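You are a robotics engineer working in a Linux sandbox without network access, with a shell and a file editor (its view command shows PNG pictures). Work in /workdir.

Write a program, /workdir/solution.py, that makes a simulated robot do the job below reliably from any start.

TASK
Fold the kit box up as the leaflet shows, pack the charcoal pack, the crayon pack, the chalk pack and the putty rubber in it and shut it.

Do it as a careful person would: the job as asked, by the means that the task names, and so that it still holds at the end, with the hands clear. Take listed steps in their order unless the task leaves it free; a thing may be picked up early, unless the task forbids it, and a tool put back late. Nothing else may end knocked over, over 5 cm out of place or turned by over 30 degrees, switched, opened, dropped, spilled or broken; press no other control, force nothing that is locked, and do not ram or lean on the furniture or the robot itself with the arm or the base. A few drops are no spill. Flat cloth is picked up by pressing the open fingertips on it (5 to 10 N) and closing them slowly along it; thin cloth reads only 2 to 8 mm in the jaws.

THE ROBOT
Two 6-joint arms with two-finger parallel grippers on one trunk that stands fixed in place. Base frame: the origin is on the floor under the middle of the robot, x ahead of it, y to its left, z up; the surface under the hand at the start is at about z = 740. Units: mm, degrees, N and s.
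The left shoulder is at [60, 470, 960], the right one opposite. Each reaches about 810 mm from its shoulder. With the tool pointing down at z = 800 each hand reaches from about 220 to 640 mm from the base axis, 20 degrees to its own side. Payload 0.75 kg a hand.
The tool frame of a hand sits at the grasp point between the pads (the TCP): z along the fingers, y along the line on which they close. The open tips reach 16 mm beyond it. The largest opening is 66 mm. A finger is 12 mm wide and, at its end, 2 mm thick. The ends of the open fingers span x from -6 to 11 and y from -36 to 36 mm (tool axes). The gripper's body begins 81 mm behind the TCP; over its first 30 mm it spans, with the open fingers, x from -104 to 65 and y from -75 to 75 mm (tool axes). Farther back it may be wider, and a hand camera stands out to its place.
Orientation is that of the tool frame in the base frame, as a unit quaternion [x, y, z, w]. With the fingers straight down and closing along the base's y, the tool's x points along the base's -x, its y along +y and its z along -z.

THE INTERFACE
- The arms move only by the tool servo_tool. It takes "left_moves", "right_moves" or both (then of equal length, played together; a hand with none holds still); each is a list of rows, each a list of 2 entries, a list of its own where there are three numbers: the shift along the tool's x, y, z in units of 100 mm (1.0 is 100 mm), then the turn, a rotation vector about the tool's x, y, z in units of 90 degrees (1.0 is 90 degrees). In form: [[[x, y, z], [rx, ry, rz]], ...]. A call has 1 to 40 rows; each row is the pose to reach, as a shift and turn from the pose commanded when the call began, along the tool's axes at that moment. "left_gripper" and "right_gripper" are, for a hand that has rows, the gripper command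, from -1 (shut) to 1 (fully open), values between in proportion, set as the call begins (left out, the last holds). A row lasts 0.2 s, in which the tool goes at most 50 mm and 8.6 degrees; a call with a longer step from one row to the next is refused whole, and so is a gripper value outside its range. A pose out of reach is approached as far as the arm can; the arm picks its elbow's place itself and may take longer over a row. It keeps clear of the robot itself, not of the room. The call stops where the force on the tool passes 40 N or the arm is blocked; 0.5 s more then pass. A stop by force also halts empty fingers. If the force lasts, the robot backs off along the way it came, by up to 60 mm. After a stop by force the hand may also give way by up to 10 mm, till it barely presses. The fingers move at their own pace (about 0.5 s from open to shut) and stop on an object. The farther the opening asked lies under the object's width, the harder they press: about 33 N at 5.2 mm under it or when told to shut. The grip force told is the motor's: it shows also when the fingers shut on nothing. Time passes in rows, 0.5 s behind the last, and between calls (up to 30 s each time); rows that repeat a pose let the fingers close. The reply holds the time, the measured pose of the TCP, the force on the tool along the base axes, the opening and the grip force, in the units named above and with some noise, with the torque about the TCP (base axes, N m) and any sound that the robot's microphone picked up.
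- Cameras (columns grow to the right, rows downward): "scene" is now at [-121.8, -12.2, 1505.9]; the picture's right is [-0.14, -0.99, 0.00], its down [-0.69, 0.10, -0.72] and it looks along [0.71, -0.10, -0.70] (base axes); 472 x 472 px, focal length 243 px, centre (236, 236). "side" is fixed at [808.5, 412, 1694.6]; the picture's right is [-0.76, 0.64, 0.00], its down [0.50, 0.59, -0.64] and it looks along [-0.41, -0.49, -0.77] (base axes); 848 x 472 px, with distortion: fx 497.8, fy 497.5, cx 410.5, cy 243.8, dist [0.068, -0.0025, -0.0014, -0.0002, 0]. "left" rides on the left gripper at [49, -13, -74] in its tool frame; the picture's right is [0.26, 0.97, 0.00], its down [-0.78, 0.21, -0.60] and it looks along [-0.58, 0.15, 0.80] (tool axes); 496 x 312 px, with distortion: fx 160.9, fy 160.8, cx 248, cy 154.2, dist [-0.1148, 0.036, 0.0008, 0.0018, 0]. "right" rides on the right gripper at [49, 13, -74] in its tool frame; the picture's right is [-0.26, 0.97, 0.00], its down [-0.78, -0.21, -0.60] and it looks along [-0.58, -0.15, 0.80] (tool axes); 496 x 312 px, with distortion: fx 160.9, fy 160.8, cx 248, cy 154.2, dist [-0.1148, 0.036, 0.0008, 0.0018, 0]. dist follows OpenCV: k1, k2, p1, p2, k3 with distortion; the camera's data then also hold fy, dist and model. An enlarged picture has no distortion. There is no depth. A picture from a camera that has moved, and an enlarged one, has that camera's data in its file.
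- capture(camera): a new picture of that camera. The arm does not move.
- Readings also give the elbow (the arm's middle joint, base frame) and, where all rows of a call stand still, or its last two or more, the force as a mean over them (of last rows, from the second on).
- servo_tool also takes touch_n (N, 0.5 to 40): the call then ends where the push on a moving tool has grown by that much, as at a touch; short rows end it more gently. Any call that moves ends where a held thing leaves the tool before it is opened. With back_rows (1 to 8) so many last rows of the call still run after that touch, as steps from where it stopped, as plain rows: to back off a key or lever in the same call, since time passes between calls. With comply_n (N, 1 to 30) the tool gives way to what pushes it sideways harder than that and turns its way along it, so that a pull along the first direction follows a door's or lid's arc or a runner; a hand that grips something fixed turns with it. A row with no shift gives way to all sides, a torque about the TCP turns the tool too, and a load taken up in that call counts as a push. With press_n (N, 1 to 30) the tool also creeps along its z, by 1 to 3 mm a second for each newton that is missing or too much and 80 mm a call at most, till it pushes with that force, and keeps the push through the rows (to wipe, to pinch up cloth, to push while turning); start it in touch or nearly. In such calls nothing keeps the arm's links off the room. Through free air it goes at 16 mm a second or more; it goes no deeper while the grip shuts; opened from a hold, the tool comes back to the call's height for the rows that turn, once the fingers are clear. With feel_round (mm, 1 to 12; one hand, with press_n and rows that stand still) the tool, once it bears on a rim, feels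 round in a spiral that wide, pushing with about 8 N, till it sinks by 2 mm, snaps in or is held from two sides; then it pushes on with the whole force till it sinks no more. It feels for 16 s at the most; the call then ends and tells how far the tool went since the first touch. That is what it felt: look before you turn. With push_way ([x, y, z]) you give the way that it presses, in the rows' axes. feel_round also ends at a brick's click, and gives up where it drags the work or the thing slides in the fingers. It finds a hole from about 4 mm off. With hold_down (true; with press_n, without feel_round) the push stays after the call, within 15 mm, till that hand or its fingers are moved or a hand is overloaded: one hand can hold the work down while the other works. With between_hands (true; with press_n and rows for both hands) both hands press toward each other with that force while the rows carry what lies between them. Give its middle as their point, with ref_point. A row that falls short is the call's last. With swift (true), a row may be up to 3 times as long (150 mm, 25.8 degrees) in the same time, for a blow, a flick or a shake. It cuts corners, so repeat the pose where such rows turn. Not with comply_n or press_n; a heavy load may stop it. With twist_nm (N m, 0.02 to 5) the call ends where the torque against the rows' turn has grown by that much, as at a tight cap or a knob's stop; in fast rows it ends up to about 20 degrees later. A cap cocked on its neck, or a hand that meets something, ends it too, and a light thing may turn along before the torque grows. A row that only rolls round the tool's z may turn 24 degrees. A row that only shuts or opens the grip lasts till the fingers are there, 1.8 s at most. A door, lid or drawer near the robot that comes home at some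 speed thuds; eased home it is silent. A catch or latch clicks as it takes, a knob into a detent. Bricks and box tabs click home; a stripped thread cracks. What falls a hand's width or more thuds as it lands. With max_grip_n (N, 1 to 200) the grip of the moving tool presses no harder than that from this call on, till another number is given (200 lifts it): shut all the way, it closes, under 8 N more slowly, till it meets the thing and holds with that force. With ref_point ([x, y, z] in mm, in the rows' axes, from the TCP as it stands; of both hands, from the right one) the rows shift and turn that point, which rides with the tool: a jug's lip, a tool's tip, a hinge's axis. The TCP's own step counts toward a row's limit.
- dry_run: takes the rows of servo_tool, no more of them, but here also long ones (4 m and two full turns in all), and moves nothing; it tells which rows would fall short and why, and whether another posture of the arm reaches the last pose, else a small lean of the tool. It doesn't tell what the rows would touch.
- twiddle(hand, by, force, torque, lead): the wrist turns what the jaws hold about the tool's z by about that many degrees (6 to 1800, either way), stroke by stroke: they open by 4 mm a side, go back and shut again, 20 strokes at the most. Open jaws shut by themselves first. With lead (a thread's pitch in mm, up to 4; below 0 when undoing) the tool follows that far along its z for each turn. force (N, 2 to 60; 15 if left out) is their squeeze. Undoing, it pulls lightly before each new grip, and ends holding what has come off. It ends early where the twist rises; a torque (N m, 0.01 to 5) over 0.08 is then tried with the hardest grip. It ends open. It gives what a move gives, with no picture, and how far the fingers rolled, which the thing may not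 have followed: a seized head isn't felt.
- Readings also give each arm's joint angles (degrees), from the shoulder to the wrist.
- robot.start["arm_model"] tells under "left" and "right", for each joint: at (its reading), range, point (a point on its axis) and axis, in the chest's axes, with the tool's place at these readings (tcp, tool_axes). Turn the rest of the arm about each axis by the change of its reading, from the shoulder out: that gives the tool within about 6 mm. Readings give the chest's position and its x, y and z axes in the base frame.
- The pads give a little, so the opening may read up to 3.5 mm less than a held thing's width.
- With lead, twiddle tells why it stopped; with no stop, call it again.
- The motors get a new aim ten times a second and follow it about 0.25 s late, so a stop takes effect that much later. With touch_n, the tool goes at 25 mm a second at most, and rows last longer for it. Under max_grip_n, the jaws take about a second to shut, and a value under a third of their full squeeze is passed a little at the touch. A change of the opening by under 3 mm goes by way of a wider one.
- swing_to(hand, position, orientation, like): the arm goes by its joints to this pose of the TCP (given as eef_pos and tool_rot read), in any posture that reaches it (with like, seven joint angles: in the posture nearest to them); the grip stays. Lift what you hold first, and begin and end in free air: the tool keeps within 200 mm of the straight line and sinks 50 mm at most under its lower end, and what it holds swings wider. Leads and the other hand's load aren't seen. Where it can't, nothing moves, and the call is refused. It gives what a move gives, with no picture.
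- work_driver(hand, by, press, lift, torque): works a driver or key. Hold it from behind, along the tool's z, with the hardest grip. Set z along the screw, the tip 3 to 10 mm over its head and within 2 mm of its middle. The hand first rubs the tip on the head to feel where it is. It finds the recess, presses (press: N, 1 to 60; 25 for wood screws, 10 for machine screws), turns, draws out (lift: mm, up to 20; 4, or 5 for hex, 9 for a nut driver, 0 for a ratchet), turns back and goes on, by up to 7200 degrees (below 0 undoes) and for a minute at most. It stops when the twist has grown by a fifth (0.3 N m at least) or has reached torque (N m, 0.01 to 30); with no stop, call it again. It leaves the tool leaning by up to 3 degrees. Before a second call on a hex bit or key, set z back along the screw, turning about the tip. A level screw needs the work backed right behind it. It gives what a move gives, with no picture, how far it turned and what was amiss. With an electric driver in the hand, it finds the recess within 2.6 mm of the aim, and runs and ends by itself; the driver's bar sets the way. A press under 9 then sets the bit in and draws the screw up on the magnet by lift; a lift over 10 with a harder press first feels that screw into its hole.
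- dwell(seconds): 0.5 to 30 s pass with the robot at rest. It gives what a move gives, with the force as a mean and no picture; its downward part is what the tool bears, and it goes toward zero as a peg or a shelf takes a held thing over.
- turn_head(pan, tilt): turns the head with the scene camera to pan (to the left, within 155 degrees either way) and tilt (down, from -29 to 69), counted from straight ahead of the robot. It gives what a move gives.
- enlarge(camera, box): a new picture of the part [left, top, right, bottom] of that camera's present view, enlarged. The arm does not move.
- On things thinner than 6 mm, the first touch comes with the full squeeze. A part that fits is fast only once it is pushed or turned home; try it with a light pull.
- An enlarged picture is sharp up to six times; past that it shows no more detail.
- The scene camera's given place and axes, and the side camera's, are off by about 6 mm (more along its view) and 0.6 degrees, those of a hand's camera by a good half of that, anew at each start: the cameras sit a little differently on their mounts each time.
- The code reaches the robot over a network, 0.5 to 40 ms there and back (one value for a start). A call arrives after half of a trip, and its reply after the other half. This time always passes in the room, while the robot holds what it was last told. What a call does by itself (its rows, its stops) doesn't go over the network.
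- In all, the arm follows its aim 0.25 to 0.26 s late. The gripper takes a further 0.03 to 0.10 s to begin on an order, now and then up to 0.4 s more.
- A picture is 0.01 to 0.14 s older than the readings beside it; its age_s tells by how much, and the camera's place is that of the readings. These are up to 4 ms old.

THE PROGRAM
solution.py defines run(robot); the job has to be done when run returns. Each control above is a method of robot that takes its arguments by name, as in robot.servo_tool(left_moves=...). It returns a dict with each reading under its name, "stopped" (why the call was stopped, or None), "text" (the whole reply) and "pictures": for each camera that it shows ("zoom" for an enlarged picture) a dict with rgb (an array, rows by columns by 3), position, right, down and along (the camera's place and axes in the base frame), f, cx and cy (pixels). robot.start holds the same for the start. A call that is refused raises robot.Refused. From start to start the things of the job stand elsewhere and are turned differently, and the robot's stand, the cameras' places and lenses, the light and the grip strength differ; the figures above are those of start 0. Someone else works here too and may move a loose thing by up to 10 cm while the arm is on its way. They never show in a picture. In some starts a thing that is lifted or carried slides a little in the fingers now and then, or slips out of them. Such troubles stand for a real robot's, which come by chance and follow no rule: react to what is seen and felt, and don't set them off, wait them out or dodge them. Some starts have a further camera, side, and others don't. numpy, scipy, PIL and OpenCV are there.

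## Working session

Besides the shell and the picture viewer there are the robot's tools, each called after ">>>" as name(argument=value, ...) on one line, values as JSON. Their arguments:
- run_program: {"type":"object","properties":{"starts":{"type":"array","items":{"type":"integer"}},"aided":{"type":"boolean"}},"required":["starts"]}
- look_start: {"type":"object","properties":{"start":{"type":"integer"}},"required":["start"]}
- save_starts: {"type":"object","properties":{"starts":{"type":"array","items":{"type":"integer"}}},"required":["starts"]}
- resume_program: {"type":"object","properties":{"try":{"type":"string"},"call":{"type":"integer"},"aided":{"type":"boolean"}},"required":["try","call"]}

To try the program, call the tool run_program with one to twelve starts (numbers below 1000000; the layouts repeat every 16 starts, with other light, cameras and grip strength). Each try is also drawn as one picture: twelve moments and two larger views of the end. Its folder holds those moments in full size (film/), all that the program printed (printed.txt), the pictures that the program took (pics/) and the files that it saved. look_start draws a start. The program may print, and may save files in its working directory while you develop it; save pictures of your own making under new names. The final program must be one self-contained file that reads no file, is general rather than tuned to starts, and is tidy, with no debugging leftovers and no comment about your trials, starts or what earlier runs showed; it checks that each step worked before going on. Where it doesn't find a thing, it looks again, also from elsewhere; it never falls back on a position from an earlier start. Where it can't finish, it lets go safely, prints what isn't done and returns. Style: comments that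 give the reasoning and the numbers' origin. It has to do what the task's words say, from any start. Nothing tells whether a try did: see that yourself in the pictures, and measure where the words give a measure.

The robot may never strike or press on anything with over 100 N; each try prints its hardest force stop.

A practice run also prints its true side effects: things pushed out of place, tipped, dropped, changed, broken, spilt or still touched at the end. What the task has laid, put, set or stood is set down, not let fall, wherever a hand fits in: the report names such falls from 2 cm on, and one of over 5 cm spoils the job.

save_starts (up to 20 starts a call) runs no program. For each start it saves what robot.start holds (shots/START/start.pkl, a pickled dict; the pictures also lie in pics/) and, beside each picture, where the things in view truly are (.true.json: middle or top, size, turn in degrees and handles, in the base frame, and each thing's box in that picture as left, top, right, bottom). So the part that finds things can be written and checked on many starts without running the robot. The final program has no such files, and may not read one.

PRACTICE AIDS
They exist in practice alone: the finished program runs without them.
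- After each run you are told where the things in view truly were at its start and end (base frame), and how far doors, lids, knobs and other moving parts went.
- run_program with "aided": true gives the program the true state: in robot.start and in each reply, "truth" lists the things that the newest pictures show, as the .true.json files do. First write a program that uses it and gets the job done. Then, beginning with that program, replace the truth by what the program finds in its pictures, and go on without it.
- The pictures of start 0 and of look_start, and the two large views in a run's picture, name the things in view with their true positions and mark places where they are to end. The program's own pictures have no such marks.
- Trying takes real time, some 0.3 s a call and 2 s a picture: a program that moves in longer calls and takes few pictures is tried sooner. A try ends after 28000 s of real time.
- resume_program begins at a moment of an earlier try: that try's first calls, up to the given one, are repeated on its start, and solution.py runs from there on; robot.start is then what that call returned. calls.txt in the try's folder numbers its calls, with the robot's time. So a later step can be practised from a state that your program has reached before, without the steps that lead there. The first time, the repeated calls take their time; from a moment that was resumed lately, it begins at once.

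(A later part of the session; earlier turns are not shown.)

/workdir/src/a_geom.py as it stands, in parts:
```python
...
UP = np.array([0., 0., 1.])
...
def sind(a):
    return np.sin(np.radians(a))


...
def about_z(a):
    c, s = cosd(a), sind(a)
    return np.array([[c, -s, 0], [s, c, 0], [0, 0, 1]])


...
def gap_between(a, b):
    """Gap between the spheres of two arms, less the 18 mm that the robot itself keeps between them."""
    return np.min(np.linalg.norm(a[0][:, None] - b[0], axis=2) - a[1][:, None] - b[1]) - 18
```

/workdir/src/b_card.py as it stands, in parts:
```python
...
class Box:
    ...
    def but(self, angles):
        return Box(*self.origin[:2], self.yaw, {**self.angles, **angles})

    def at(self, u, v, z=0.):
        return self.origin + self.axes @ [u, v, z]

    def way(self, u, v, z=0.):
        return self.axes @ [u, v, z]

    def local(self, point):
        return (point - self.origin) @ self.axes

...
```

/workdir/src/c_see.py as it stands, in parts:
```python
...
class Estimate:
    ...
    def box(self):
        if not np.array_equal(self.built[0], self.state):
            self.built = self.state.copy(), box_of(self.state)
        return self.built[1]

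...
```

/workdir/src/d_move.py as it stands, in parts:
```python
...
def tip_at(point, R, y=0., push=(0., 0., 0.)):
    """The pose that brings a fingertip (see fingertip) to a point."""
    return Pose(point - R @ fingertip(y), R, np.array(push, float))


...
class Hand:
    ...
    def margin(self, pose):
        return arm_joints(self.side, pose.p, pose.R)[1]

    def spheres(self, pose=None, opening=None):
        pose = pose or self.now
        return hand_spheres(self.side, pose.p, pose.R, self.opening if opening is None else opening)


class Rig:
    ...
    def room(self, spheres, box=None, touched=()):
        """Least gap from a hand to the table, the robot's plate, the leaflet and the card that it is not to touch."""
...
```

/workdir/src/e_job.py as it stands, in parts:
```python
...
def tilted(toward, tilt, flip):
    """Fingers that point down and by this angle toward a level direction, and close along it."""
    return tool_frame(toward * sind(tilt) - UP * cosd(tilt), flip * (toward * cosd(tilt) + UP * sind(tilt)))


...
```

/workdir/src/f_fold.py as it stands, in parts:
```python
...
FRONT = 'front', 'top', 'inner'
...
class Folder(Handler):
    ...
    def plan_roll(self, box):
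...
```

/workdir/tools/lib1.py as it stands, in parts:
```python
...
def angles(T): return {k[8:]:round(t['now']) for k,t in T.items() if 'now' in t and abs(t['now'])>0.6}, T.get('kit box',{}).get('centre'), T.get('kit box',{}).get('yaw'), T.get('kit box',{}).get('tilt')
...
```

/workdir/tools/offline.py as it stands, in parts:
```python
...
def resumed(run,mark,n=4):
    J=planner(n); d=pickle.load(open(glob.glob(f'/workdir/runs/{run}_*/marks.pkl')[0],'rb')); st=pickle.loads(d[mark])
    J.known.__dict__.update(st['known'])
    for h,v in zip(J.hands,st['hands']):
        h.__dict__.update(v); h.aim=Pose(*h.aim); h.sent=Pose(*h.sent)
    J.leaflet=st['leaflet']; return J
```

```bash
cd /workdir; cat src/e_job.py src/d2_look.py src/c2_find.py; cat tools/offline.py tools/load.py; cat /tmp/b.py
```

```text
# ---------------------------------------------------------------------------------------------------- folding
CARD_TOP = 2 * HALF
HOLD = 18.                                           # N with which one hand holds the card down for the other
SLACK = 54.                                          # opening of a hand that folds with one finger
# A way for one hand to do something: poses to be checked, each with the box as it will be then, and their maker.
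Plan = namedtuple('Plan', 'hand stations opening cost make', defaults=[None])


def held_for(angle):
    """A crease that is held for 8 s springs back to 0.63 of the angle, less 5 degrees."""
    return (angle + 5) / .63


def rest_after(held):
    return .63 * held - 5


def leaning(hand, point, leans, swings=(0,), headings=(0, 90, 180, 270)):
    """Orientations that lean toward the hand's shoulder or swing from there, each with a small cost."""
    for lean, swing, heading in product(leans, swings, headings):
        if lean or not swing:
            away = about_z(swing) @ unit((point - shoulder(hand.side)) * [1, 1, 0])
            yield tool_frame(away * sind(lean) - UP * cosd(lean), np.cross(UP, away)) @ about_z(heading), lean / 15


def shut_tip(point, R, push=(0., 0., 0.)):
    """The pose that brings the lowest corner of the shut fingers' end (11 by 4 mm) down on a point."""
    return tip_at(point + (5.5 * abs(R[2, 0]) + 2 * abs(R[2, 1])) * UP, R, 0, push)


def against(point, normal, R, y=0., force=0., clear=0.):
    """The pose in which the foremost corner of a fingertip (or of both, if y is 0) pushes a point along the normal."""
    lead = 2 * abs(normal @ R[:, 1]) if y == 0 else 2 * max(0, np.sign(y) * normal @ R[:, 1])
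    return tip_at(point - (5.5 * abs(normal @ R[:, 0]) + lead + clear) * normal, R, y, force * normal)


def tilted(toward, tilt, flip):
    """Fingers that point down and by this angle toward a level direction, and close along it."""
    return tool_frame(toward * sind(tilt) - UP * cosd(tilt), flip * (toward * cosd(tilt) + UP * sind(tilt)))


def along_table(rows, stage):
    """The values at a fractional row number."""
    return [np.interp(stage, range(len(rows)), column) for column in zip(*rows)]


class Handler(Watcher):
    """Chooses hands and postures, and has one hand hold the box while the other works on it."""

    def ranked(self, plans, touched):
        """The plans within reach as (worth, plan, spheres), those with most room to joint limits and things first."""
        found = []
        for plan in plans:
            if all(plan.hand.margin(pose) > 0 for pose, _ in plan.stations):
                joints = np.array([arm_joints(plan.hand.side, pose.p, pose.R)[0] for pose, _ in plan.stations])
                spheres = [plan.hand.spheres(pose, plan.opening) for pose, _ in plan.stations]
                room = min(self.room(each, box, touched) for each, (_, box) in zip(spheres, plan.stations))
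                if room > -4 and np.all(np.abs(np.diff(joints, axis=0)) < 120):      # no joint passes its end between them
                    margin = min(plan.hand.margin(pose) for pose, _ in plan.stations)
                    found.append((min(margin, 10) + min(room, 15) - plan.cost, plan, spheres))
        return sorted(found, key=lambda entry: -entry[0])

    def best(self, plans, touched=()):
        for _, plan, _ in self.ranked(plans, touched):
            return plan
        raise Trouble('no hand can get there')

    def best_pair(self, strokes, touched, holds, pressed):
        """The stroke for one hand and the hold for the other that have most room, also to each other."""
        strokes, holds, best = self.ranked(strokes, touched), self.ranked(holds, pressed), (-np.inf,)
        for (worth, stroke, spheres), (more, hold, fixed) in product(strokes, holds):
            if hold.hand is not stroke.hand and worth + more + 20 > best[0]:
                gap = min(gap_between(each, fixed[0]) for each in spheres)
                if gap > 2 and worth + more + min(gap, 20) > best[0]:
                    best = worth + more + min(gap, 20), stroke, hold
        if len(best) == 1:
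            raise Trouble('the two hands cannot get there together')
        return best[1:]

    def holds(self, panel, spots, boxes):
        """Ways to press a shut hand on a panel at one of the spots (u, v, cost), while the box passes these states."""
        for hand, (u, v, cost) in product(self.hands, spots):
            point = boxes[0].on(panel, u, v, HALF)
            for R, more in leaning(hand, point, (0, 20, 35, 45), (0, 35, -35)):
                yield Plan(hand, [(shut_tip(point, R), box) for box in boxes], 0, cost + more)

    def make_room(self, plan):
        """Parks the other hand unless it is well clear of a plan for one hand."""
        other = self.other(plan.hand)
        poses = [pose for pose, _ in plan.stations]
        if min(gap_between(plan.hand.spheres(pose), other.spheres()) for pose in poses + [backed(poses[0])]) < 90:
            self.park(other)

    def bring(self, goals):
        """Takes hands to their goals (hand, pose, opening) in the order that is free, or else parks one first."""
        waiting = list(goals)
        for attempt in range(6):
            for goal in waiting:
                try:
                    self.travel(*goal)
                except NoWay:
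                    continue
                waiting = [other for other in waiting if other is not goal]
                break
            else:
                in_the_way = self.other(waiting[attempt % len(waiting)][0])
                self.park(in_the_way)
                waiting = [goal for goal in goals if goal[0] is in_the_way or any(goal is other for other in waiting)]
            if not waiting:
                return
        raise NoWay("the hands are in each other's way")

    def held_move(self, hand, hold, way, opening=None, step=10., **options):
        """Moves a hand while the other presses on the card and takes up most of the sideways push."""
        if opening is not None:
            hand.opening = opening
            options[hand.name + '_gripper'] = float(np.clip(2 * opening / OPEN - 1, -1, 1))
        return self.move_together([hand, self.other(hand)], [
            [pose, hold._replace(push=-HOLD * UP - .6 * pose.push * [1, 1, 0])] for pose in way], step, **options)

    def take_places(self, stroke, hold, first):
        """Brings the holding hand down on the card and the other to the first pose of its stroke."""
        spot = hold.stations[0][0]
        self.bring([(hold.hand, backed(spot), 0), (stroke.hand, backed(first), stroke.opening)])
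        self.move_together([stroke.hand, hold.hand], [[shifted(first, 8 * UP), shifted(spot, 8 * UP)], [first, spot]], 18)
        self.held_move(stroke.hand, spot, [first])
        return spot

    def let_go(self):
        self.move_together(self.hands, [[shifted(hand.aim, 0) for hand in self.hands],
                                        [backed(hand.aim) for hand in self.hands]], 25)

    def drag(self, x, y, yaw):
        """Slides the box to a place under one shut hand at each end; fingers hold better on card than card on table."""
        box = self.known.box
        goal = Box(x, y, box.yaw + wrap(yaw - box.yaw), box.angles)
        stages = [Box(*(box.origin + (goal.origin - box.origin) * k)[:2], box.yaw + (goal.yaw - box.yaw) * k, box.angles)
                  for k in np.linspace(0, 1, 4)]
        ways = []
        for hand in self.hands:
            at_front = hand.side * box.way(0, -1)[1] > 0
            plans = [Plan(hand, [(shut_tip(b.at(u, v, CARD_TOP), about_z(b.yaw - stages[1].yaw) @ R), b) for b in stages],
                          0, cost + abs(u) / 25 + (v in (-60, 200)))
                     for u, v in product((-50, 0, 50), (-130, -60) if at_front else (200, 300))
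                     for R, cost in leaning(hand, stages[1].at(u, v), (0, 15, 30))]
            ways.append([pose for pose, _ in self.best(plans, NAMES).stations])
        self.bring([(hand, backed(way[0]), 0) for hand, way in zip(self.hands, ways)])
        way = list(zip(*ways))
        self.move_together(self.hands, [[shifted(pose, 8 * UP) for pose in way[0]], way[0]], step=15)
        pulls = [unit(b.p - a.p + 1e-6) * min(1, np.linalg.norm(b.p - a.p) / 10) for a, b in zip(way[0], way[-1])]
        self.move_together(self.hands, [[pose._replace(push=-15 * UP) for pose in way[0]]] + [
            [pose._replace(push=6 * pull - 15 * UP) for pose, pull in zip(row, pulls)] for row in way], step=14)
        self.let_go()
        self.known.place_box(*goal.origin[:2], goal.yaw, 15)
# ---------------------------------------------------------------------------------------------------- looking
class Watcher(Rig):
    """Keeps the estimate of the box and of the arms' calibration up to date."""

    def __init__(self, robot):
        super().__init__(robot)
        self.dice = np.random.default_rng(0)
        self.last_view = {hand.name: self.view_of(hand.name, robot.start['pictures'][hand.name]) for hand in self.hands}

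    def view_of(self, camera, picture):
        spheres = [np.concatenate(part) for part in zip(*(hand.spheres() for hand in self.hands))]
        return View(camera, picture, None if camera == 'scene' else self.hands[camera == 'right'].read, spheres)

    def picture(self, camera):
        self.last_view[camera] = self.view_of(camera, self.call('capture', camera=camera)['pictures'][camera])
        return self.last_view[camera]

    def close_up(self, points):
        """An enlarged scene picture of the part that holds these points."""
        whole = self.last_view['scene']
        pixels = whole.pixels(whole.pose(self.known.state), points)
        half = min(np.ptp(pixels, axis=0).max() / 2 + 6, whole.size.min() / 2)
        middle = np.clip((pixels.min(0) + pixels.max(0)) / 2, half, whole.size - half)
        reply = self.call('enlarge', camera='scene', box=[int(n) for n in np.r_[middle - half, middle + half]])
        return self.view_of('scene', reply['pictures']['zoom'])

    def viewpoints(self, hand, targets, count):
        """Poses, drawn at random, from which the hand's camera looks at one of the targets."""
        view = self.last_view[hand.name]
        p, R = arm_chain(hand.side, view.joints)[:2]
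        eye, axes = (view.told[0] - p) @ R, R.T @ view.told[1]
        poses = []
        for _ in range(40 * count):
            R = turn(np.r_[self.dice.normal(0, 17, 2), 0]) @ about_z(self.dice.uniform(0, 360)) @ about_y(170)
            # The fingers fill the picture's lower middle, so the target is put above them.
            sight = axes @ unit([self.dice.uniform(-.3, .3), -.15, 1]) * self.dice.uniform(190, 290)
            pose = Pose(targets[self.dice.integers(len(targets))] - R @ (eye + sight), R)
            if pose.p[2] > TABLE + 85 and hand.margin(pose) > 6 and self.clearance(hand, pose) > 45:
                poses.append(pose)
                if len(poses) == count:
                    break
        return poses

    def survey(self, hand, targets, count):
        """Takes hand camera pictures from where they tell most about what is not known yet."""
        information, views = np.linalg.inv(self.known.cov), []
        options = []
        for pose in self.viewpoints(hand, targets, 14 + 4 * count):
            joints = arm_joints(hand.side, pose.p, pose.R)[0]
            view = self.last_view[hand.name].moved(joints - hand.zero, [np.concatenate(part) for part in zip(
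                hand.spheres(pose), self.other(hand).spheres())])
            options.append((pose, joints, self.known.promise(view)))
        while options and len(views) < count:
            worth = [np.linalg.slogdet(information + gain)[1] - np.abs(joints - hand.joints).max() / 150
                     for _, joints, gain in options]
            pose, _, gain = options.pop(int(np.argmax(worth)))
            information = information + gain
            self.travel(hand, pose, height=85)
            views.append(self.picture(hand.name))
        return views

    def update(self, views, reaches):
        """Corrects the estimate by the views, if most of the outline against the table is where the fit puts it."""
        state, cov, outlines = self.known.fit(views, reaches)
        wanted, fitting = (sum(len(pair[i]) for pair in outlines) for i in (0, 1))
        if fitting < max(30, .35 * wanted):
            return False
        self.known.state, self.known.cov = state, cov
        return True

    def overview(self):
        """Finds the box anywhere on the table, with the arms out of the way."""
        for hand in self.hands:
            self.park(hand)
        for tilt in (55, 45, 65):
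            self.call('turn_head', pan=0, tilt=tilt)
            view = self.picture('scene')
            pose, box = view.pose(self.known.state), self.known.box
            yaws = box.yaw + np.arange(-48, 49, 3) if self.box_found else np.arange(-180, 180, 3)
            cover, place = find_box(view, pose, box, yaws)
            if cover > .6:
                self.known.place_box(*place)
                self.box_found = True
                self.leaflet = self.leaflet or find_leaflet(view, pose)
                return view
        raise Trouble('the box is not to be seen')

    def calibrate(self):
        """The flat blank is a known pattern: views of it give the joints' zeros and the cameras' places."""
        self.overview()
        box = self.known.box
        views = [self.close_up(box.edges()[0])]
        for hand in self.hands:
            views += self.survey(hand, [box.at(u, v) for u in (-70, 70) for v in (-120, 0, 150, 300)], 6)
            self.park(hand)
        if not self.update(views, (40, 30, 20, 12, 8, 5, 3)):
            raise Trouble('the pictures do not fit the blank')


# ---------------------------------------------------------------------------------------------------- finding
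CELL = 4.                                            # mm per cell of the table's map
MAP_X, MAP_Y = np.arange(60, 900, CELL), np.arange(-800, 800, CELL)


def table_map(view, pose):
    """Warmth (less the card's), greenness and lightness of the picture, laid on the table's plane."""
    spots = np.dstack([*np.meshgrid(MAP_X, MAP_Y, indexing='ij'), np.full((len(MAP_X), len(MAP_Y)), TABLE)])
    pixels = view.pixels(pose, spots)
    return sample(view.warmth, pixels) - view.card, sample(view.green, pixels), sample(view.light, pixels)


def find_box(view, pose, box, yaws):
    """Position and yaw at which the box's shadow, as cast from the camera, best covers the card in the picture."""
    warmth, green, light = table_map(view, pose)
    table = warmth < -.8 * CARD_OVER_TABLE
    card = (np.abs(warmth) < .1) & (np.abs(green - .01) < .06) & (light > np.median(light[table]) - .5)
    half = int(430 / CELL)
    votes = cv2.copyMakeBorder(np.float32(card) - np.float32(table), *[half] * 4, cv2.BORDER_CONSTANT)
    best = -np.inf, None
    for yaw in yaws:
        shape, trial = np.zeros((2 * half + 1,) * 2, np.uint8), Box(*box.origin[:2], yaw, box.angles)
        for name, (_, _, _, outline) in PANELS.items():
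            rays = np.array([trial.on(name, *corner) for corner in outline]) - pose[0]
            corners = (pose[0] + rays * (TABLE - pose[0][2]) / rays[:, 2:] - trial.origin)[:, 1::-1] / CELL + half
            cv2.fillPoly(shape, [np.int32(np.round(corners * 16))], 1, shift=4)
        # Card counts inside the shape, table in a band round it.
        score = cv2.matchTemplate(votes, np.float32(2. * shape - cv2.dilate(shape, np.ones((15, 15)))), cv2.TM_CCORR)
        i, j = np.unravel_index(np.argmax(score), score.shape)
        best = max(best, (score[i, j] / shape.sum(), (MAP_X[i], MAP_Y[j], yaw)), key=lambda found: found[0])
    return best


def find_leaflet(view, pose):
    """Middle of the leaflet's foot and the way into it: the near border of the pale patch behind the work."""
    warmth, green, light = table_map(view, pose)
    table = warmth < -.8 * CARD_OVER_TABLE
    pale = (warmth > -.27) & (warmth < -.08) & (np.abs(green) < .05) & (light > np.median(light[table]))
    pale &= (MAP_X > 480)[:, None] & (np.abs(MAP_Y) < 480)
    pale = cv2.morphologyEx(np.uint8(pale), cv2.MORPH_OPEN, np.ones((4, 4)))
    pale = cv2.morphologyEx(pale, cv2.MORPH_CLOSE, np.ones((9, 9)))
    near = np.where(pale.any(0), MAP_X[pale.argmax(0)], np.inf)
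    columns = np.nonzero(near < 780)[0]
    best = np.zeros(0, int)
    for a, b in product(columns[::4], repeat=2):
        if 80 < MAP_Y[b] - MAP_Y[a] < 420 and abs(near[b] - near[a]) < .5 * (MAP_Y[b] - MAP_Y[a]):
            off = near[columns] - near[a] - (near[b] - near[a]) * (columns - a) / (b - a)
            if np.sum(np.abs(off) < 7) > len(best) and np.mean(off < -15) < .1:
                best = columns[np.abs(off) < 7]
    if len(best) < 150 / CELL:
        return None
    slope, x = np.polyfit(MAP_Y[best], near[best], 1)
    y = np.mean(np.percentile(MAP_Y[best], [3, 97]))
    return np.array([x + slope * y, y, TABLE]), unit([1, -slope, 0])


exec(open('/workdir/tools/load.py').read())
class Fake:
    class Refused(Exception): pass
    def __init__(s,n): s.start=pickle.load(open(f'/workdir/shots/{n}/start.pkl','rb'))
def planner(n=4,leaflet=True):
    J=(Job if 'Job' in globals() else Folder)(Fake(n)); J.box_found=True
    if leaflet:
        T=truth_of(n); L=[t for k,t in T.items() if 'leaflet' in k or 'sheet' in k or 'instr' in k]
        J.leaf=L
    return J
def put(J,x,y,yaw,angles):
    J.known.place_box(x,y,yaw)
    for k in CREASES: J.known.set_crease(k,angles.get(k,0))
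    return J.known.box
def resumed(run,mark,n=4):
    J=planner(n); d=pickle.load(open(glob.glob(f'/workdir/runs/{run}_*/marks.pkl')[0],'rb')); st=pickle.loads(d[mark])
    J.known.__dict__.update(st['known'])
    for h,v in zip(J.hands,st['hands']):
        h.__dict__.update(v); h.aim=Pose(*h.aim); h.sent=Pose(*h.sent)
    J.leaflet=st['leaflet']; return J
import glob
SRC=''.join(open(f).read() for f in [f'/workdir/src/{n}.py' for n in 'a_geom b_card c_see c2_find d_move d2_look'.split()]+sorted(glob.glob('/workdir/src/[e-z]_*.py')))
exec(SRC)
import pickle, json, time
np.set_printoptions(precision=1,suppress=True,linewidth=200)
def truth_of(n):
    T={}
    for f in glob.glob(f'/workdir/shots/{n}/pics/*.true.json'):
        for t in json.load(open(f))['things']: T[t['name']]=t
    return T
exec(open('tools/offline.py').read())
J=resumed('058',260); box=J.known.box
st,ho=J.plan_roll(box); print(st.hand.name, st.cost, ho.cost, box.local(ho.stations[0][0].p))
pinch=st.hand.spheres(st.make(6)[0],10)
p=J.plan_press(box,ho.hand,pinch)
print(p.hand.name,p.cost,box.local(p.stations[0][0].p),p.stations[0][0].R[:,2]@box.axes*100,[p.hand.margin(q) for q,_ in p.stations],[J.room(p.hand.spheres(q,0),b,FRONT) for q,b in p.stations], gap_between(pinch,p.hand.spheres(p.stations[0][0],0)))
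```

```bash
cd /workdir; cat src/c_see.py; cat tools/mock2.py tools/feas.py
```

```text
# ---------------------------------------------------------------------------------------------------- seeing
# One vector holds all that is estimated from pictures.  For each arm: six joint zeros, then shift and turn of its
# camera on the gripper.  Then shift and turn of the scene camera, x, y and yaw of the box, and its crease angles.
ARM_AT = {'left': 0, 'right': 12}
SCENE_AT, BOX_AT, CREASE_AT = 24, 30, 33
# Spreads to begin with, from the errors that the interface names; the wrist's zeros are the least sure.
SPREAD = np.r_[[1.2, 1.2, 1.2, 3, 2, 3, 4, 4, 4, .2, .2, .2] * 2, [5] * 3, [.5] * 3, 10, 10, 3, [.3] * len(CREASES)]
FLEX = np.array([0, 0, .4, 0, 0, 0])                 # what the links bend, as a share of the joints' sag
CARD_OVER_TABLE = .39                                # the card's warmth less the blue table's, in any light


def true_joints(side, q, zero):
    return q + zero + FLEX * joint_load(side, q)[0]


def sample(image, uv):
    grid = np.float32(np.clip(uv, -9, 9999).reshape(len(uv), -1, 2))
    return cv2.remap(image, grid[..., 0], grid[..., 1], cv2.INTER_LINEAR).reshape(uv.shape[:-1] + image.shape[2:])


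class View:
    """A picture, freed of distortion, with its camera as the robot tells it."""

    def __init__(self, camera, picture, joints, spheres):
        self.camera, self.joints, self.spheres = camera, joints, spheres
        self.rgb, self.f = picture['rgb'], picture['f']
        self.centre = np.array([picture['cx'], picture['cy']]) - .5
        if 'dist' in picture:
            lens = np.array([[self.f, 0, self.centre[0]], [0, picture['fy'], self.centre[1]], [0, 0, 1]])
            border = np.array([60, 30])              # straightening a wide lens spreads the picture
            self.centre = self.centre + border
            plain = np.array([[self.f, 0, self.centre[0]], [0, self.f, self.centre[1]], [0, 0, 1]])
            size = tuple(int(n) for n in np.array(self.rgb.shape[1::-1]) + 2 * border)
            maps = cv2.initUndistortRectifyMap(lens, np.array(picture['dist'], float), None, plain, size, cv2.CV_32FC1)
            self.rgb = cv2.remap(self.rgb, *maps, cv2.INTER_LINEAR)
        self.size = np.array(self.rgb.shape[1::-1])
        left, _, right = np.linalg.svd(np.column_stack([picture['right'], picture['down'], picture['along']]))
        self.told = np.array(picture['position'], float), left @ right
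        smooth = cv2.GaussianBlur(np.float32(self.rgb), (0, 0), .6)
        red, green, blue = cv2.split(smooth)
        self.warmth = (red - blue) / (red + blue + 16)
        self.green = (2 * green - red - blue) / (2 * green + red + blue + 32)
        self.light = np.log(smooth.mean(2) + 8)
        # The colour cast differs between cameras, so the card's warmth is taken from the table's middle in the picture.
        spots = np.array(list(product(range(230, 570, 8), range(-400, 400, 8), [TABLE])))
        warm = sample(self.warmth, self.pixels(self.told, spots))
        self.card = np.percentile(warm[warm > .13], 60) if np.sum(warm > .13) > 30 else .27

    def pose(self, state):
        """The camera's true place and axes according to a state."""
        eye, axes = self.told
        if self.camera == 'scene':
            return eye + state[SCENE_AT:SCENE_AT + 3], turn(state[SCENE_AT + 3:SCENE_AT + 6]) @ axes
        arm, side = state[ARM_AT[self.camera]:][:12], 1 if self.camera == 'left' else -1
        p0, R0 = arm_chain(side, self.joints)[:2]
        p, R = arm_chain(side, true_joints(side, self.joints, arm[:6]))[:2]
        return p + R @ ((eye - p0) @ R0 + arm[6:9]), R @ turn(arm[9:]) @ R0.T @ axes

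    def moved(self, joints, spheres):
        """This hand camera's view as it would be from other joint readings, for planning (the picture is the old one)."""
        side, view = 1 if self.camera == 'left' else -1, copy(self)
        (p0, R0), (p, R) = arm_chain(side, self.joints)[:2], arm_chain(side, joints)[:2]
        view.joints, view.spheres = joints, spheres
        view.told = p + R @ R0.T @ (self.told[0] - p0), R @ R0.T @ self.told[1]
        return view

    def unknowns(self):
        return range(SCENE_AT, BOX_AT) if self.camera == 'scene' else range(ARM_AT[self.camera], ARM_AT[self.camera] + 12)

    def pixels(self, pose, points):
        seen = (points - pose[0]) @ pose[1]
        return self.centre + self.f * seen[..., :2] / np.maximum(seen[..., 2:], 1e-3)

    def rays(self, pose, pixels):
        """Rays through pixels, scaled to a depth of 1 mm."""
        return np.c_[(pixels - self.centre) / self.f, np.ones(len(pixels))] @ pose[1].T

    def hidden(self, pose, points):
        """Which points the arms may hide."""
        centres, radii = self.spheres[0] - pose[0], self.spheres[1]
        apart = np.linalg.norm(centres, axis=1)
        sight = points - pose[0]
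        far = np.linalg.norm(sight, axis=1)[:, None]
        along = sight @ centres.T / far
        return np.any((apart > 1.3 * radii) & (along > 0) & (along < far) & (apart ** 2 - along ** 2 < radii ** 2), 1)


def box_of(state):
    return Box(*state[BOX_AT:CREASE_AT], dict(zip(CREASES, state[CREASE_AT:])))


class Outline:
    """The box's edge points that a view should show, each with the line of pixels across it."""

    def __init__(self, view, pose, box):
        points, outward, normal = box.edges()
        depth = (points - pose[0]) @ pose[1][:, 2]
        middle = view.pixels(pose, points)
        along = view.pixels(pose, points + np.cross(normal, outward)) - middle
        across = np.c_[along[:, 1], -along[:, 0]] / np.maximum(np.linalg.norm(along, axis=1), 1e-6)[:, None]
        across *= np.sign(np.sum(across * (view.pixels(pose, points + outward) - middle), 1) + 1e-9)[:, None]
        # Of the card's two faces, the one that lies farther out in the picture makes the outline.
        thick = np.sum(across * (view.pixels(pose, points + HALF * normal) - middle), 1)
        face = np.where(thick > 0, HALF, -HALF)
        pixel = middle + np.abs(thick)[:, None] * across
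        keep = np.nonzero((depth > 25) & np.all((pixel > 3) & (pixel < view.size - 4), 1)
                          & ~view.hidden(pose, points))[0]
        step = np.clip(5 * view.f / depth[keep], 3, 8)[:, None] * across[keep]
        own, near, far = (box.first_hit(pose[0], view.rays(pose, p)) - depth[keep]
                          for p in (middle[keep] - .3 * step, pixel[keep] + .4 * step, pixel[keep] + step))
        free = (own > -12) & (np.minimum(near, far) > 12) & (np.isinf(near) == np.isinf(far))
        self.index = i = keep[free]
        self.on_table = np.isinf(far[free])
        self.face, self.pixel, self.across, self.found = face[i], pixel[i], across[i], pixel[i]
        self.cut = np.where(np.sum(outward[i] * (pose[0] - points[i]), 1) > 0, 2 * np.abs(thick[i]), 0)

    def evidence(self, view, offsets):
        """How much the picture looks like the edge at each of these half-pixel offsets across it."""
        steps = np.arange(offsets[0] - 4, offsets[-1] + 4.1, .5)
        line = self.pixel[:, None] + steps[None, :, None] * self.across[:, None]
        warmth, light = sample(view.warmth, line), sample(view.light, line)
        k = np.arange(len(offsets)) + 8

        def mean(profile, first, last):
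            total = np.c_[np.zeros(len(profile)), np.cumsum(profile, 1)]
            return (total[:, k + last + 1] - total[:, k + first]) / (last - first + 1)

        # Card inside and blue table outside; the robot is neither, but grey.
        inside, outside = mean(warmth, -8, -3) - view.card, mean(warmth, 3, 8) - view.card
        fits = (inside > -.14) & (outside < -.8 * CARD_OVER_TABLE) & (mean(light, 3, 8) > np.log(24))
        against_table = np.where(fits, (mean(warmth, -3, -1) - mean(warmth, 1, 3)) / CARD_OVER_TABLE, 0)
        return np.where(self.on_table[:, None], against_table, 0)

    def match(self, view, reach):
        """Looks for each edge point within reach pixels, and keeps those that are found."""
        self.wanted = self.index
        if not len(self.index):
            return
        offsets = np.arange(-reach, reach + .1, .5)
        score = self.evidence(view, offsets)
        best = np.argmax(score * (1 - .4 * (offsets / reach) ** 2), 1)
        rows, j = np.arange(len(best)), np.clip(best, 1, len(offsets) - 2)
        a, b, c = score[rows, j - 1], score[rows, j], score[rows, j + 1]
        shift = offsets[j] + .5 * np.clip(.5 * (a - c) / np.minimum(a - 2 * b + c, -1e-6), -1, 1)
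        good = (j == best) & (b > .12)
        self.found = self.pixel + shift[:, None] * self.across
        self.keep(good)

    def keep(self, which):
        self.index, self.face, self.across, self.found = (
            values[which] for values in (self.index, self.face, self.across, self.found))


def equations(view, outline, state, scale):
    """Normal equations for the state from one view, and the misses in pixels.  Misses beyond scale count little."""
    pose, box = view.pose(state), box_of(state)
    points, _, normal = box.edges()
    points = points[outline.index] + outline.face[:, None] * normal[outline.index]
    miss = np.sum(outline.across * (view.pixels(pose, points) - outline.found), 1)
    seen = (points - pose[0]) @ pose[1]
    # Change of the miss per mm that the point moves.
    slope = (np.c_[outline.across, -np.sum(outline.across * seen[:, :2], 1) / seen[:, 2]]
             * (view.f / seen[:, 2:])) @ pose[1].T
    by_camera = -np.c_[slope, np.radians(np.cross(points - pose[0], slope))]
    J = np.zeros((len(miss), len(state)))
    for i in view.unknowns():
        moved = view.pose(state + .01 * (np.arange(len(state)) == i))
        J[:, i] = by_camera @ np.r_[moved[0] - pose[0], turn_of(moved[1] @ pose[1].T)] / .01
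    J[:, BOX_AT:CREASE_AT] = np.c_[slope[:, :2], np.radians(np.cross(points - box.origin, slope)[:, 2])]
    for i, name in enumerate(CREASES):
        point, out, up = box.crease(name)
        J[:, CREASE_AT + i] = (np.radians(np.cross(points - point, slope) @ np.cross(out, up))
                               * MOVED_BY[EDGE_PANEL[outline.index], i])
    weight = 1 / (1 + (miss / scale) ** 2) ** 2 / (1.5 * scale) ** 2
    # Each picture has a small pose error of its own (play in the joints), which no number of edge points averages out.
    own = np.array([.3] * 3 + [.02] * 3 if view.camera == 'scene' else [.7] * 3 + [.15] * 3)
    shared = J.T @ (weight[:, None] * by_camera)
    takes = shared @ np.linalg.inv(by_camera.T @ (weight[:, None] * by_camera) + np.diag(own ** -2))
    return (J.T @ (weight[:, None] * J) - takes @ shared.T,
            J.T @ (weight * miss) - takes @ (by_camera.T @ (weight * miss)), miss)


class Estimate:
    """The state with its covariance; each look at the box corrects both (an iterated Kalman update)."""

    def __init__(self):
        self.state, self.cov = np.zeros(len(SPREAD)), np.diag(SPREAD ** 2)
        self.built = None, None

    @property
    def box(self):
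        if not np.array_equal(self.built[0], self.state):
            self.built = self.state.copy(), box_of(self.state)
        return self.built[1]

    def suppose(self, index, value, spread):
        """Forgets what was known of one unknown."""
        self.cov[index], self.cov[:, index] = 0, 0
        self.state[index], self.cov[index, index] = value, spread ** 2

    def place_box(self, x, y, yaw, spread=10.):
        for i, (value, s) in enumerate(((x, spread), (y, spread), (yaw, spread / 3))):
            self.suppose(BOX_AT + i, value, s)

    def set_crease(self, name, angle, spread=10.):
        self.suppose(CREASE_AT + CREASES.index(name), angle, spread)

    def promise(self, view):
        """The information that a view is expected to give.  Edges before card show less well than before the table."""
        outline = Outline(view, view.pose(self.state), self.box)
        outline.keep(outline.on_table | (outline.index % 4 == 0))
        return equations(view, outline, self.state, 1.5)[0]

    def fit(self, views, reaches):
        """State and covariance that fit the views, and for each view the edge points wanted and those that fit."""
        state, known = self.state.copy(), np.linalg.inv(self.cov)
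        for reach in reaches:
            outlines = [Outline(view, view.pose(state), box_of(state)) for view in views]
            for view, outline in zip(views, outlines):
                outline.match(view, reach)
            for scale in (max(reach / 2.5, 1), max(reach / 5, .8)):
                parts = [equations(view, outline, state, scale) for view, outline in zip(views, outlines)]
                information = known + sum(part[0] for part in parts)
                state -= np.linalg.solve(information, known @ (state - self.state) + sum(part[1] for part in parts))
        return state, np.linalg.inv(information), [
            (outline.wanted, outline.index[np.abs(part[2]) < 1.8]) for outline, part in zip(outlines, parts)]


"""kinematic stand-in with a flat-shaded rendering: catches crashes before a real try"""
import sys, pickle, json, glob, runpy, numpy as np, cv2, os
from scipy.spatial.transform import Rotation as Rot
G={}; exec(open('/workdir/solution.py').read(),G)
class Refused(Exception): pass
class Mock:
    Refused=Refused
    def __init__(s,n):
        s.start=pickle.load(open(f'/workdir/shots/{n}/start.pkl','rb')); s.t=0; s.st={}; s.mount={}; s.calls=0
        T={t['name']:t for f in glob.glob(f'/workdir/shots/{n}/pics/*.true.json') for t in json.load(open(f))['things']}
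        s.box=G['Box'](*T['kit box']['centre'][:2],T['kit box']['yaw'],{}); s.follow=None
        for h,side in (('left',1),('right',-1)):
            p,R=np.array(s.start[h+'_eef_pos']),Rot.from_quat(s.start[h+'_tool_rot']).as_matrix(); q=G['arm_joints'](side,p,R)[0]
            cp,cR=G['arm_chain'](side,q-G['joint_load'](side,q)[0])[:2]; s.st[h]=dict(p=cp,R=cR,w=66.,qm=q,side=side)
            c=s.start['pictures'][h]; s.mount[h]=((np.array(c['position'])-p)@R,R.T@np.column_stack([c['right'],c['down'],c['along']]))
    def upd(s,h):
        a=s.st[h]; q,m=G['arm_joints'](a['side'],a['p'],a['R'])
        if m<-4: print('!! limit',h,q,m)
        sag,f=G['joint_load'](a['side'],q); a['qm']=np.clip(a['qm'],q+sag-f,q+sag+f)
    def pose(s,h): return G['arm_chain'](s.st[h]['side'],s.st[h]['qm'])[:2]
    def reply(s):
        s.calls+=1; r=dict(s.start); r['t']=s.t; r['text']=''; r['pictures']={}
        for h,a in s.st.items():
            p,R=s.pose(h); low=min((p+R@np.array([2.5,k*a['w']/2,16]))[2] for k in (-1,1)); d=max(0,743-low)
            r[h+'_eef_pos']=(p+[0,0,d]).tolist(); r[h+'_tool_rot']=Rot.from_matrix(R).as_quat().tolist(); r[h+'_width']=a['w']; r[h+'_ft_force']=[0,0,d]
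        return r
    def swing_to(s,hand,position,orientation,like=None):
        a=s.st[hand]; a['p']=np.array(position); a['R']=Rot.from_quat(orientation).as_matrix(); s.upd(hand); s.t+=1; return s.reply()
    def servo_tool(s,**kw):
        for h,a in s.st.items():
            if h+'_moves' not in kw: continue
            p0,R0=a['p'],a['R']; assert 1<=len(kw[h+'_moves'])<=40
            for t,w in kw[h+'_moves']:
                p=p0+R0@np.array(t)*100; R=R0@Rot.from_rotvec(np.array(w)*np.pi/2).as_matrix()
                if np.linalg.norm(p-a['p'])>50 or np.degrees(Rot.from_matrix(a['R'].T@R).magnitude())>8.6: raise Refused('row too long')
                a['p'],a['R']=p,R; s.upd(h)
            if h+'_gripper' in kw: a['w']=(kw[h+'_gripper']+1)*33
            n=len(kw[h+'_moves'])
        s.t+=.5+.2*n; return s.reply()
    def draw(s,c):
        import gc
        if s.follow is None: s.follow=[o for o in gc.get_objects() if isinstance(o,G['Rig'])][0]
        box=s.follow.known.box if s.follow.box_found and s.calls>12 else s.box
        H,W=c['rgb'].shape[:2]; im=np.zeros((H,W,3),np.uint8); im[:]=(90,110,135); A=np.column_stack([c['right'],c['down'],c['along']])
        uv=np.stack(np.meshgrid(np.arange(W)+.5,np.arange(H)+.5),-1).reshape(-1,2); rays=np.c_[(uv-[c['cx'],c['cy']])/c['f'],np.ones(len(uv))]@A.T
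        im.reshape(-1,3)[np.isfinite(box.first_hit(np.array(c['position']),rays))]=(170,135,95)
        return dict({k:v for k,v in c.items() if k not in('dist','fy')},rgb=im)
    def capture(s,camera):
        r=s.reply(); c=dict(s.start['pictures'][camera])
        if camera in s.st:
            p,R=s.pose(camera); A=R@s.mount[camera][1]; c.update(position=p+R@s.mount[camera][0],right=A[:,0],down=A[:,1],along=A[:,2])
        r['pictures']={camera:s.draw(c)}; return r
    def enlarge(s,camera,box):
        r=s.reply(); c=dict(s.start['pictures'][camera]); k=c['rgb'].shape[1]/(box[2]-box[0])
        c.update(f=c['f']*k,cx=(c['cx']-box[0])*k,cy=(c['cy']-box[1])*k); r['pictures']={'zoom':s.draw(c)}; return r
    def dwell(s,seconds): s.t+=seconds; return s.reply()
    def turn_head(s,pan,tilt): return s.reply()
if __name__=='__main__':
    os.makedirs('/tmp/mock',exist_ok=True); os.chdir('/tmp/mock')
    m=Mock(int(sys.argv[1])); G['run'](m); print('mock ok, t=',m.t,'calls',m.calls)
exec(open('/workdir/tools/offline.py').read())
import sys
J=planner(4)
S=[('side-',85),('side+',85),('front ear-',85),('back ear-',85),('front ear+',85),('back ear+',85),('inner',90),('wing-',95),('flap',98),('wing+',95)]
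last={}
orig=J.ranked
def rk(plans,touched):
    r=orig(plans,touched); last.setdefault('w',[]).append(r[0][0] if r else None)
    if not r: raise Trouble('x')
    return r
J.ranked=rk
def feas(place):
    A={}; out=[]
    for name,w in S:
        last.clear()
        try:
            if 'ear' in name: J.plan_ear(put(J,*place,A),name,143)
            else:
                J.plan_crack(put(J,*place,A),name)
                b=put(J,*place,dict(A,**{name:11}))
                if name=='inner': J.plan_front(b)
                else: J.plan_sweep(b,name,held_for(w)+7)
            out.append('%3.0f'%min(last['w']))
        except Trouble as e: out.append({1:' c-',2:' s-',3:' h-'}[len(last['w'])] if last['w'][-1] is None else ' p-')
        A[name]=w
        if 'side' in name: A.update({'front ear'+name[-1]:-10,'back ear'+name[-1]:-10})
        if name=='inner': A.update(front=90,top=90)
    return ' '.join(out)
if __name__=='__main__':
    print(' '*16,' '.join(n.replace('front ','f').replace('back ','b').replace('ear','e').replace('side','s').replace('wing','w')[:3].rjust(3) for n,_ in S))
    for place in eval(sys.argv[1]):
        t=time.time(); print(str(place).ljust(16),feas(place),'%.0fs'%(time.time()-t),flush=True)
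```

```bash
cd /workdir; export OMP_NUM_THREADS=1 OPENBLAS_NUM_THREADS=1; cat > /tmp/b.py <<'E'
exec(open('tools/offline.py').read())
J=resumed('058',260); box=J.known.box
print(box.origin, box.yaw, {k:round(v) for k,v in box.angles.items()})
st,ho=J.plan_roll(box); print(st.hand.name, st.cost, ho.cost, box.local(ho.stations[0][0].p))
pinch=st.hand.spheres(st.make(6)[0],10)
hand=ho.hand
b = box.but(dict.fromkeys(FRONT, 90))
for u, tilt, swing, flip in product((-75, -55, 55, 75), (45, 55), (0, 35, -35), (1, -1)):
    toward = about_z(swing) @ b.way(0, -1)
    pose = tip_at(b.at(u, -95, 58) + 10 * toward + (2 - 10 * sind(68 - tilt)) * UP, tilted(toward, tilt, flip))
    gap = gap_between(hand.spheres(pose, 0), pinch)
    print(u,tilt,swing,flip,'gap %.0f margin %.0f room %.0f'%(gap,hand.margin(pose),J.room(hand.spheres(pose,0),b,FRONT)))
E
python /tmp/b.py; cat runs/058_start4/trace.txt; ls runs/058_start4 runs/058_start4/pics | head -60
```

```text
[428.4  96.1 740. ] -178.2399870519742 {'side+': 83, 'side-': 85, 'front ear+': 86, 'front ear-': 85, 'back ear+': 83, 'back ear-': 86, 'front': 42, 'top': 2, 'inner': 64, 'back': 0, 'lid': 0, 'wing+': 0, 'wing-': 0, 'flap': 0}
left 0.0 3.3333333333333335 [ 0.3 41.2 17.8]
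-75 45 0 1 gap -36 margin -30 room -3
-75 45 0 -1 gap -44 margin -29 room -4
-75 45 35 1 gap -31 margin -56 room -4
-75 45 35 -1 gap -30 margin -54 room -2
-75 45 -35 1 gap -47 margin -19 room -2
-75 45 -35 -1 gap -54 margin -19 room -3
-75 55 0 1 gap -26 margin -25 room -3
-75 55 0 -1 gap -31 margin -24 room -3
-75 55 35 1 gap -17 margin -55 room -3
-75 55 35 -1 gap -17 margin -53 room -2
-75 55 -35 1 gap -45 margin -14 room -2
-75 55 -35 -1 gap -52 margin -14 room -3
-55 45 0 1 gap -50 margin -26 room -3
-55 45 0 -1 gap -35 margin -25 room -1
-55 45 35 1 gap -36 margin -51 room -2
-55 45 35 -1 gap -33 margin -49 room 1
-55 45 -35 1 gap -60 margin -15 room -2
-55 45 -35 -1 gap -63 margin -15 room -2
-55 55 0 1 gap -35 margin -20 room -2
-55 55 0 -1 gap -25 margin -19 room -0
-55 55 35 1 gap -24 margin -50 room -2
-55 55 35 -1 gap -22 margin -48 room 1
-55 55 -35 1 gap -53 margin -14 room -1
-55 55 -35 -1 gap -55 margin -14 room -2
55 45 0 1 gap -38 margin -12 room -2
55 45 0 -1 gap -48 margin -7 room -4
55 45 35 1 gap -61 margin -27 room -3
55 45 35 -1 gap -57 margin -25 room -3
55 45 -35 1 gap -25 margin 2 room -0
55 45 -35 -1 gap -24 margin 2 room -3
55 55 0 1 gap -27 margin -1 room -1
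55 55 0 -1 gap -34 margin 0 room -3
55 55 35 1 gap -55 margin -25 room -2
55 55 35 -1 gap -52 margin -23 room -2
55 55 -35 1 gap -17 margin 3 room 0
55 55 -35 -1 gap -16 margin 4 room -2
75 45 0 1 gap -44 margin -2 room -5
75 45 0 -1 gap -32 margin -0 room -4
75 45 35 1 gap -56 margin -23 room -4
75 45 35 -1 gap -47 margin -21 room -3
75 45 -35 1 gap -11 margin 5 room -3
75 45 -35 -1 gap -9 margin 5 room -4
75 55 0 1 gap -32 margin 3 room -4
75 55 0 -1 gap -23 margin 3 room -3
75 55 35 1 gap -56 margin -21 room -4
75 55 35 -1 gap -42 margin -19 room -2
75 55 -35 1 gap -3 margin 3 room -3
75 55 -35 -1 gap -2 margin 3 room -4
[255] r squared: err [ 4.3 -0.4  1.6] F [10.9 15.9  3.7] w 0.0 g 17.0 side+=92.0 side-=92.0 box [430.0, 95.0, 742.0] -179.0 0
[256] l squared: err [-5.  -2.   0.6] F [-15.1   5.6  -3.2] w 0.0 g 18.1 side+=92.0 side-=92.0 box [430.0, 95.0, 742.0] -179.0 0
[260] update True box [428.4  96.1] -178.2 true [430.0, 95.0] -179.0 tilt 0 | side+ 83/83 | side- 85/84 | front ear+ 86/86 | front ear- 85/85 | back ear+ 83/84 | back ear- 86/84 | front 42/41 | top 2/1 | inner 64/64
== MARK 260 t=486 real=28 side+
[266] l stage 1.00 (47): err [-2.4 -3.  -3.2] F [ 5.5 -3.8  4.3] w 47.0 g 0.1 front=55.0 top=1.9 inner=82.4 front ear+=86.0 front ear-=85.4 side+=83.0 side-=84.0 box [430.0, 95.0, 741.0] -179.0 0
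[268] l stage 2.00 (47): err [-2.2 -3.8 -3.6] F [ 2.4 -3.1 -4.7] w 46.9 g 0.4 front=64.4 top=2.8 inner=86.7 front ear+=86.0 front ear-=85.4 side+=83.0 side-=84.0 box [430.0, 95.0, 741.0] -179.0 0
[270] l stage 3.00 (47): err [-2.1 -4.6 -4.5] F [ 0.9 -2.9 -3.6] w 46.9 g 0.3 front=75.7 top=3.2 inner=91.1 front ear+=87.0 front ear-=87.2 side+=82.8 side-=83.6 box [430.0, 95.0, 741.0] -179.0 0
[272] l stage 4.00 (37): err [-2.4 -2.  -1.2] F [ 7.3 -3.9  6.5] w 37.6 g 1.3 front=85.3 top=5.7 inner=112.0 front ear+=88.9 front ear-=88.9 side+=84.6 side-=84.6 box [430.0, 96.0, 741.0] -179.0 0
[274] l stage 4.50 (32): err [-2.1 -1.2 -1.2] F [ 3.4 -1.6  5.8] w 32.8 g 2.3 front=88.9 top=7.5 inner=127.5 front ear+=89.5 front ear-=89.5 side+=86.8 side-=86.8 box [430.0, 96.0, 741.0] -179.0 0
[276] l stage 5.00 (24): err [-2.   1.1  2.4] F [ 5.9 -1.8  6.3] w 25.2 g 2.2 front=90.5 top=12.2 inner=133.4 front ear+=89.9 front ear-=89.9 side+=87.4 side-=87.4 box [430.0, 96.0, 741.0] -179.0 0
[278] l stage 6.00 (11): err [-2.5  4.5 12.3] F [ 9.  -4.7 18.3] w 20.3 g 12.4 front=90.5 top=22.0 inner=131.4 front ear+=89.9 front ear-=89.9 side+=87.7 side-=87.7 box [430.0, 97.0, 741.0] -179.0 0
[280] l pinched: err [-2.4  1.   7.8] F [11.5 -9.5 15.3] w 13.4 g 22.3 front=90.5 top=42.8 inner=126.6 front ear+=89.9 front ear-=89.9 side+=88.2 side-=88.2 box [430.0, 97.0, 741.0] -179.0 0
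[282] l pressed: err [-2.7 -1.2  3.8] F [ 7.4 -6.1 25.4] w 8.4 g 22.6 front=90.5 top=59.6 inner=119.9 front ear+=90.0 front ear-=90.0 side+=88.4 side-=88.4 box [430.0, 97.0, 741.0] -179.0 0
[285] l opened: err [-1.8  0.8  1.4] F [ 2.3 -2.2  3.2] w 24.4 g 0.7 front=89.5 top=49.0 inner=115.5 front ear+=89.6 front ear-=89.6 side+=88.2 side-=88.2 box [430.0, 97.0, 741.0] -179.0 0
[289] update True box [427.   93.3] -178.7 true [429.0, 91.0] -179.0 tilt 0 | side+ 84/83 | side- 85/84 | front ear+ 86/86 | front ear- 86/86 | back ear+ 83/83 | back ear- 84/84 | front 53/52 | top 31/31 | inner 77/78
== MARK 289 t=519 real=99 front
runs/058_start4:
calls.txt
film
film.png
log.pkl
look0260.pkl
look0289.pkl
marks.pkl
pics
printed.txt
solution.py
trace.txt

runs/058_start4/pics:
302_right.json
302_right.png
307_zoom.json
307_zoom.png
308_zoom.json
308_zoom.png
310_zoom.json
310_zoom.png
311_left.json
311_left.png
312_right.json
312_right.png
319_zoom.json
319_zoom.png
321_zoom.json
321_zoom.png
323_zoom.json
323_zoom.png
325_zoom.json
325_zoom.png
327_zoom.json
327_zoom.png
329_zoom.json
329_zoom.png
331_zoom.json
331_zoom.png
333_zoom.json
333_zoom.png
335_zoom.json
335_zoom.png
338_zoom.json
338_zoom.png
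340_zoom.json
340_zoom.png
341_left.json
341_left.png
342_right.json
342_right.png
```

View /workdir/start0/pics/000_scene.png

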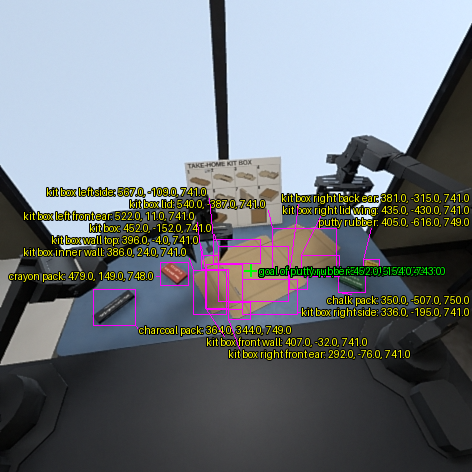

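```bash
cd /workdir; cat tools/mont.py; python tools/mont.py 2 700 runs/058_start4/pics/{329,333,335,338}_zoom.png
```

```text
import sys
from PIL import Image, ImageDraw
def mont(files,out,cols=3,w=560):
    ims=[Image.open(f).convert('RGB') for f in files]
    ims=[im.resize((w,int(im.height*w/im.width)),Image.LANCZOS) for im in ims]
    h=max(im.height for im in ims); rows=(len(ims)+cols-1)//cols
    W=Image.new('RGB',(w*cols,h*rows))
    for i,im in enumerate(ims):
        ImageDraw.Draw(im).text((3,3),files[i].split('/')[-1][:-4],fill=(255,255,0)); W.paste(im,((i%cols)*w,(i//cols)*h))
    W.save(out)
if __name__=='__main__':
    mont(sys.argv[3:],'/workdir/pics/m.png',int(sys.argv[1]),int(sys.argv[2]))
```

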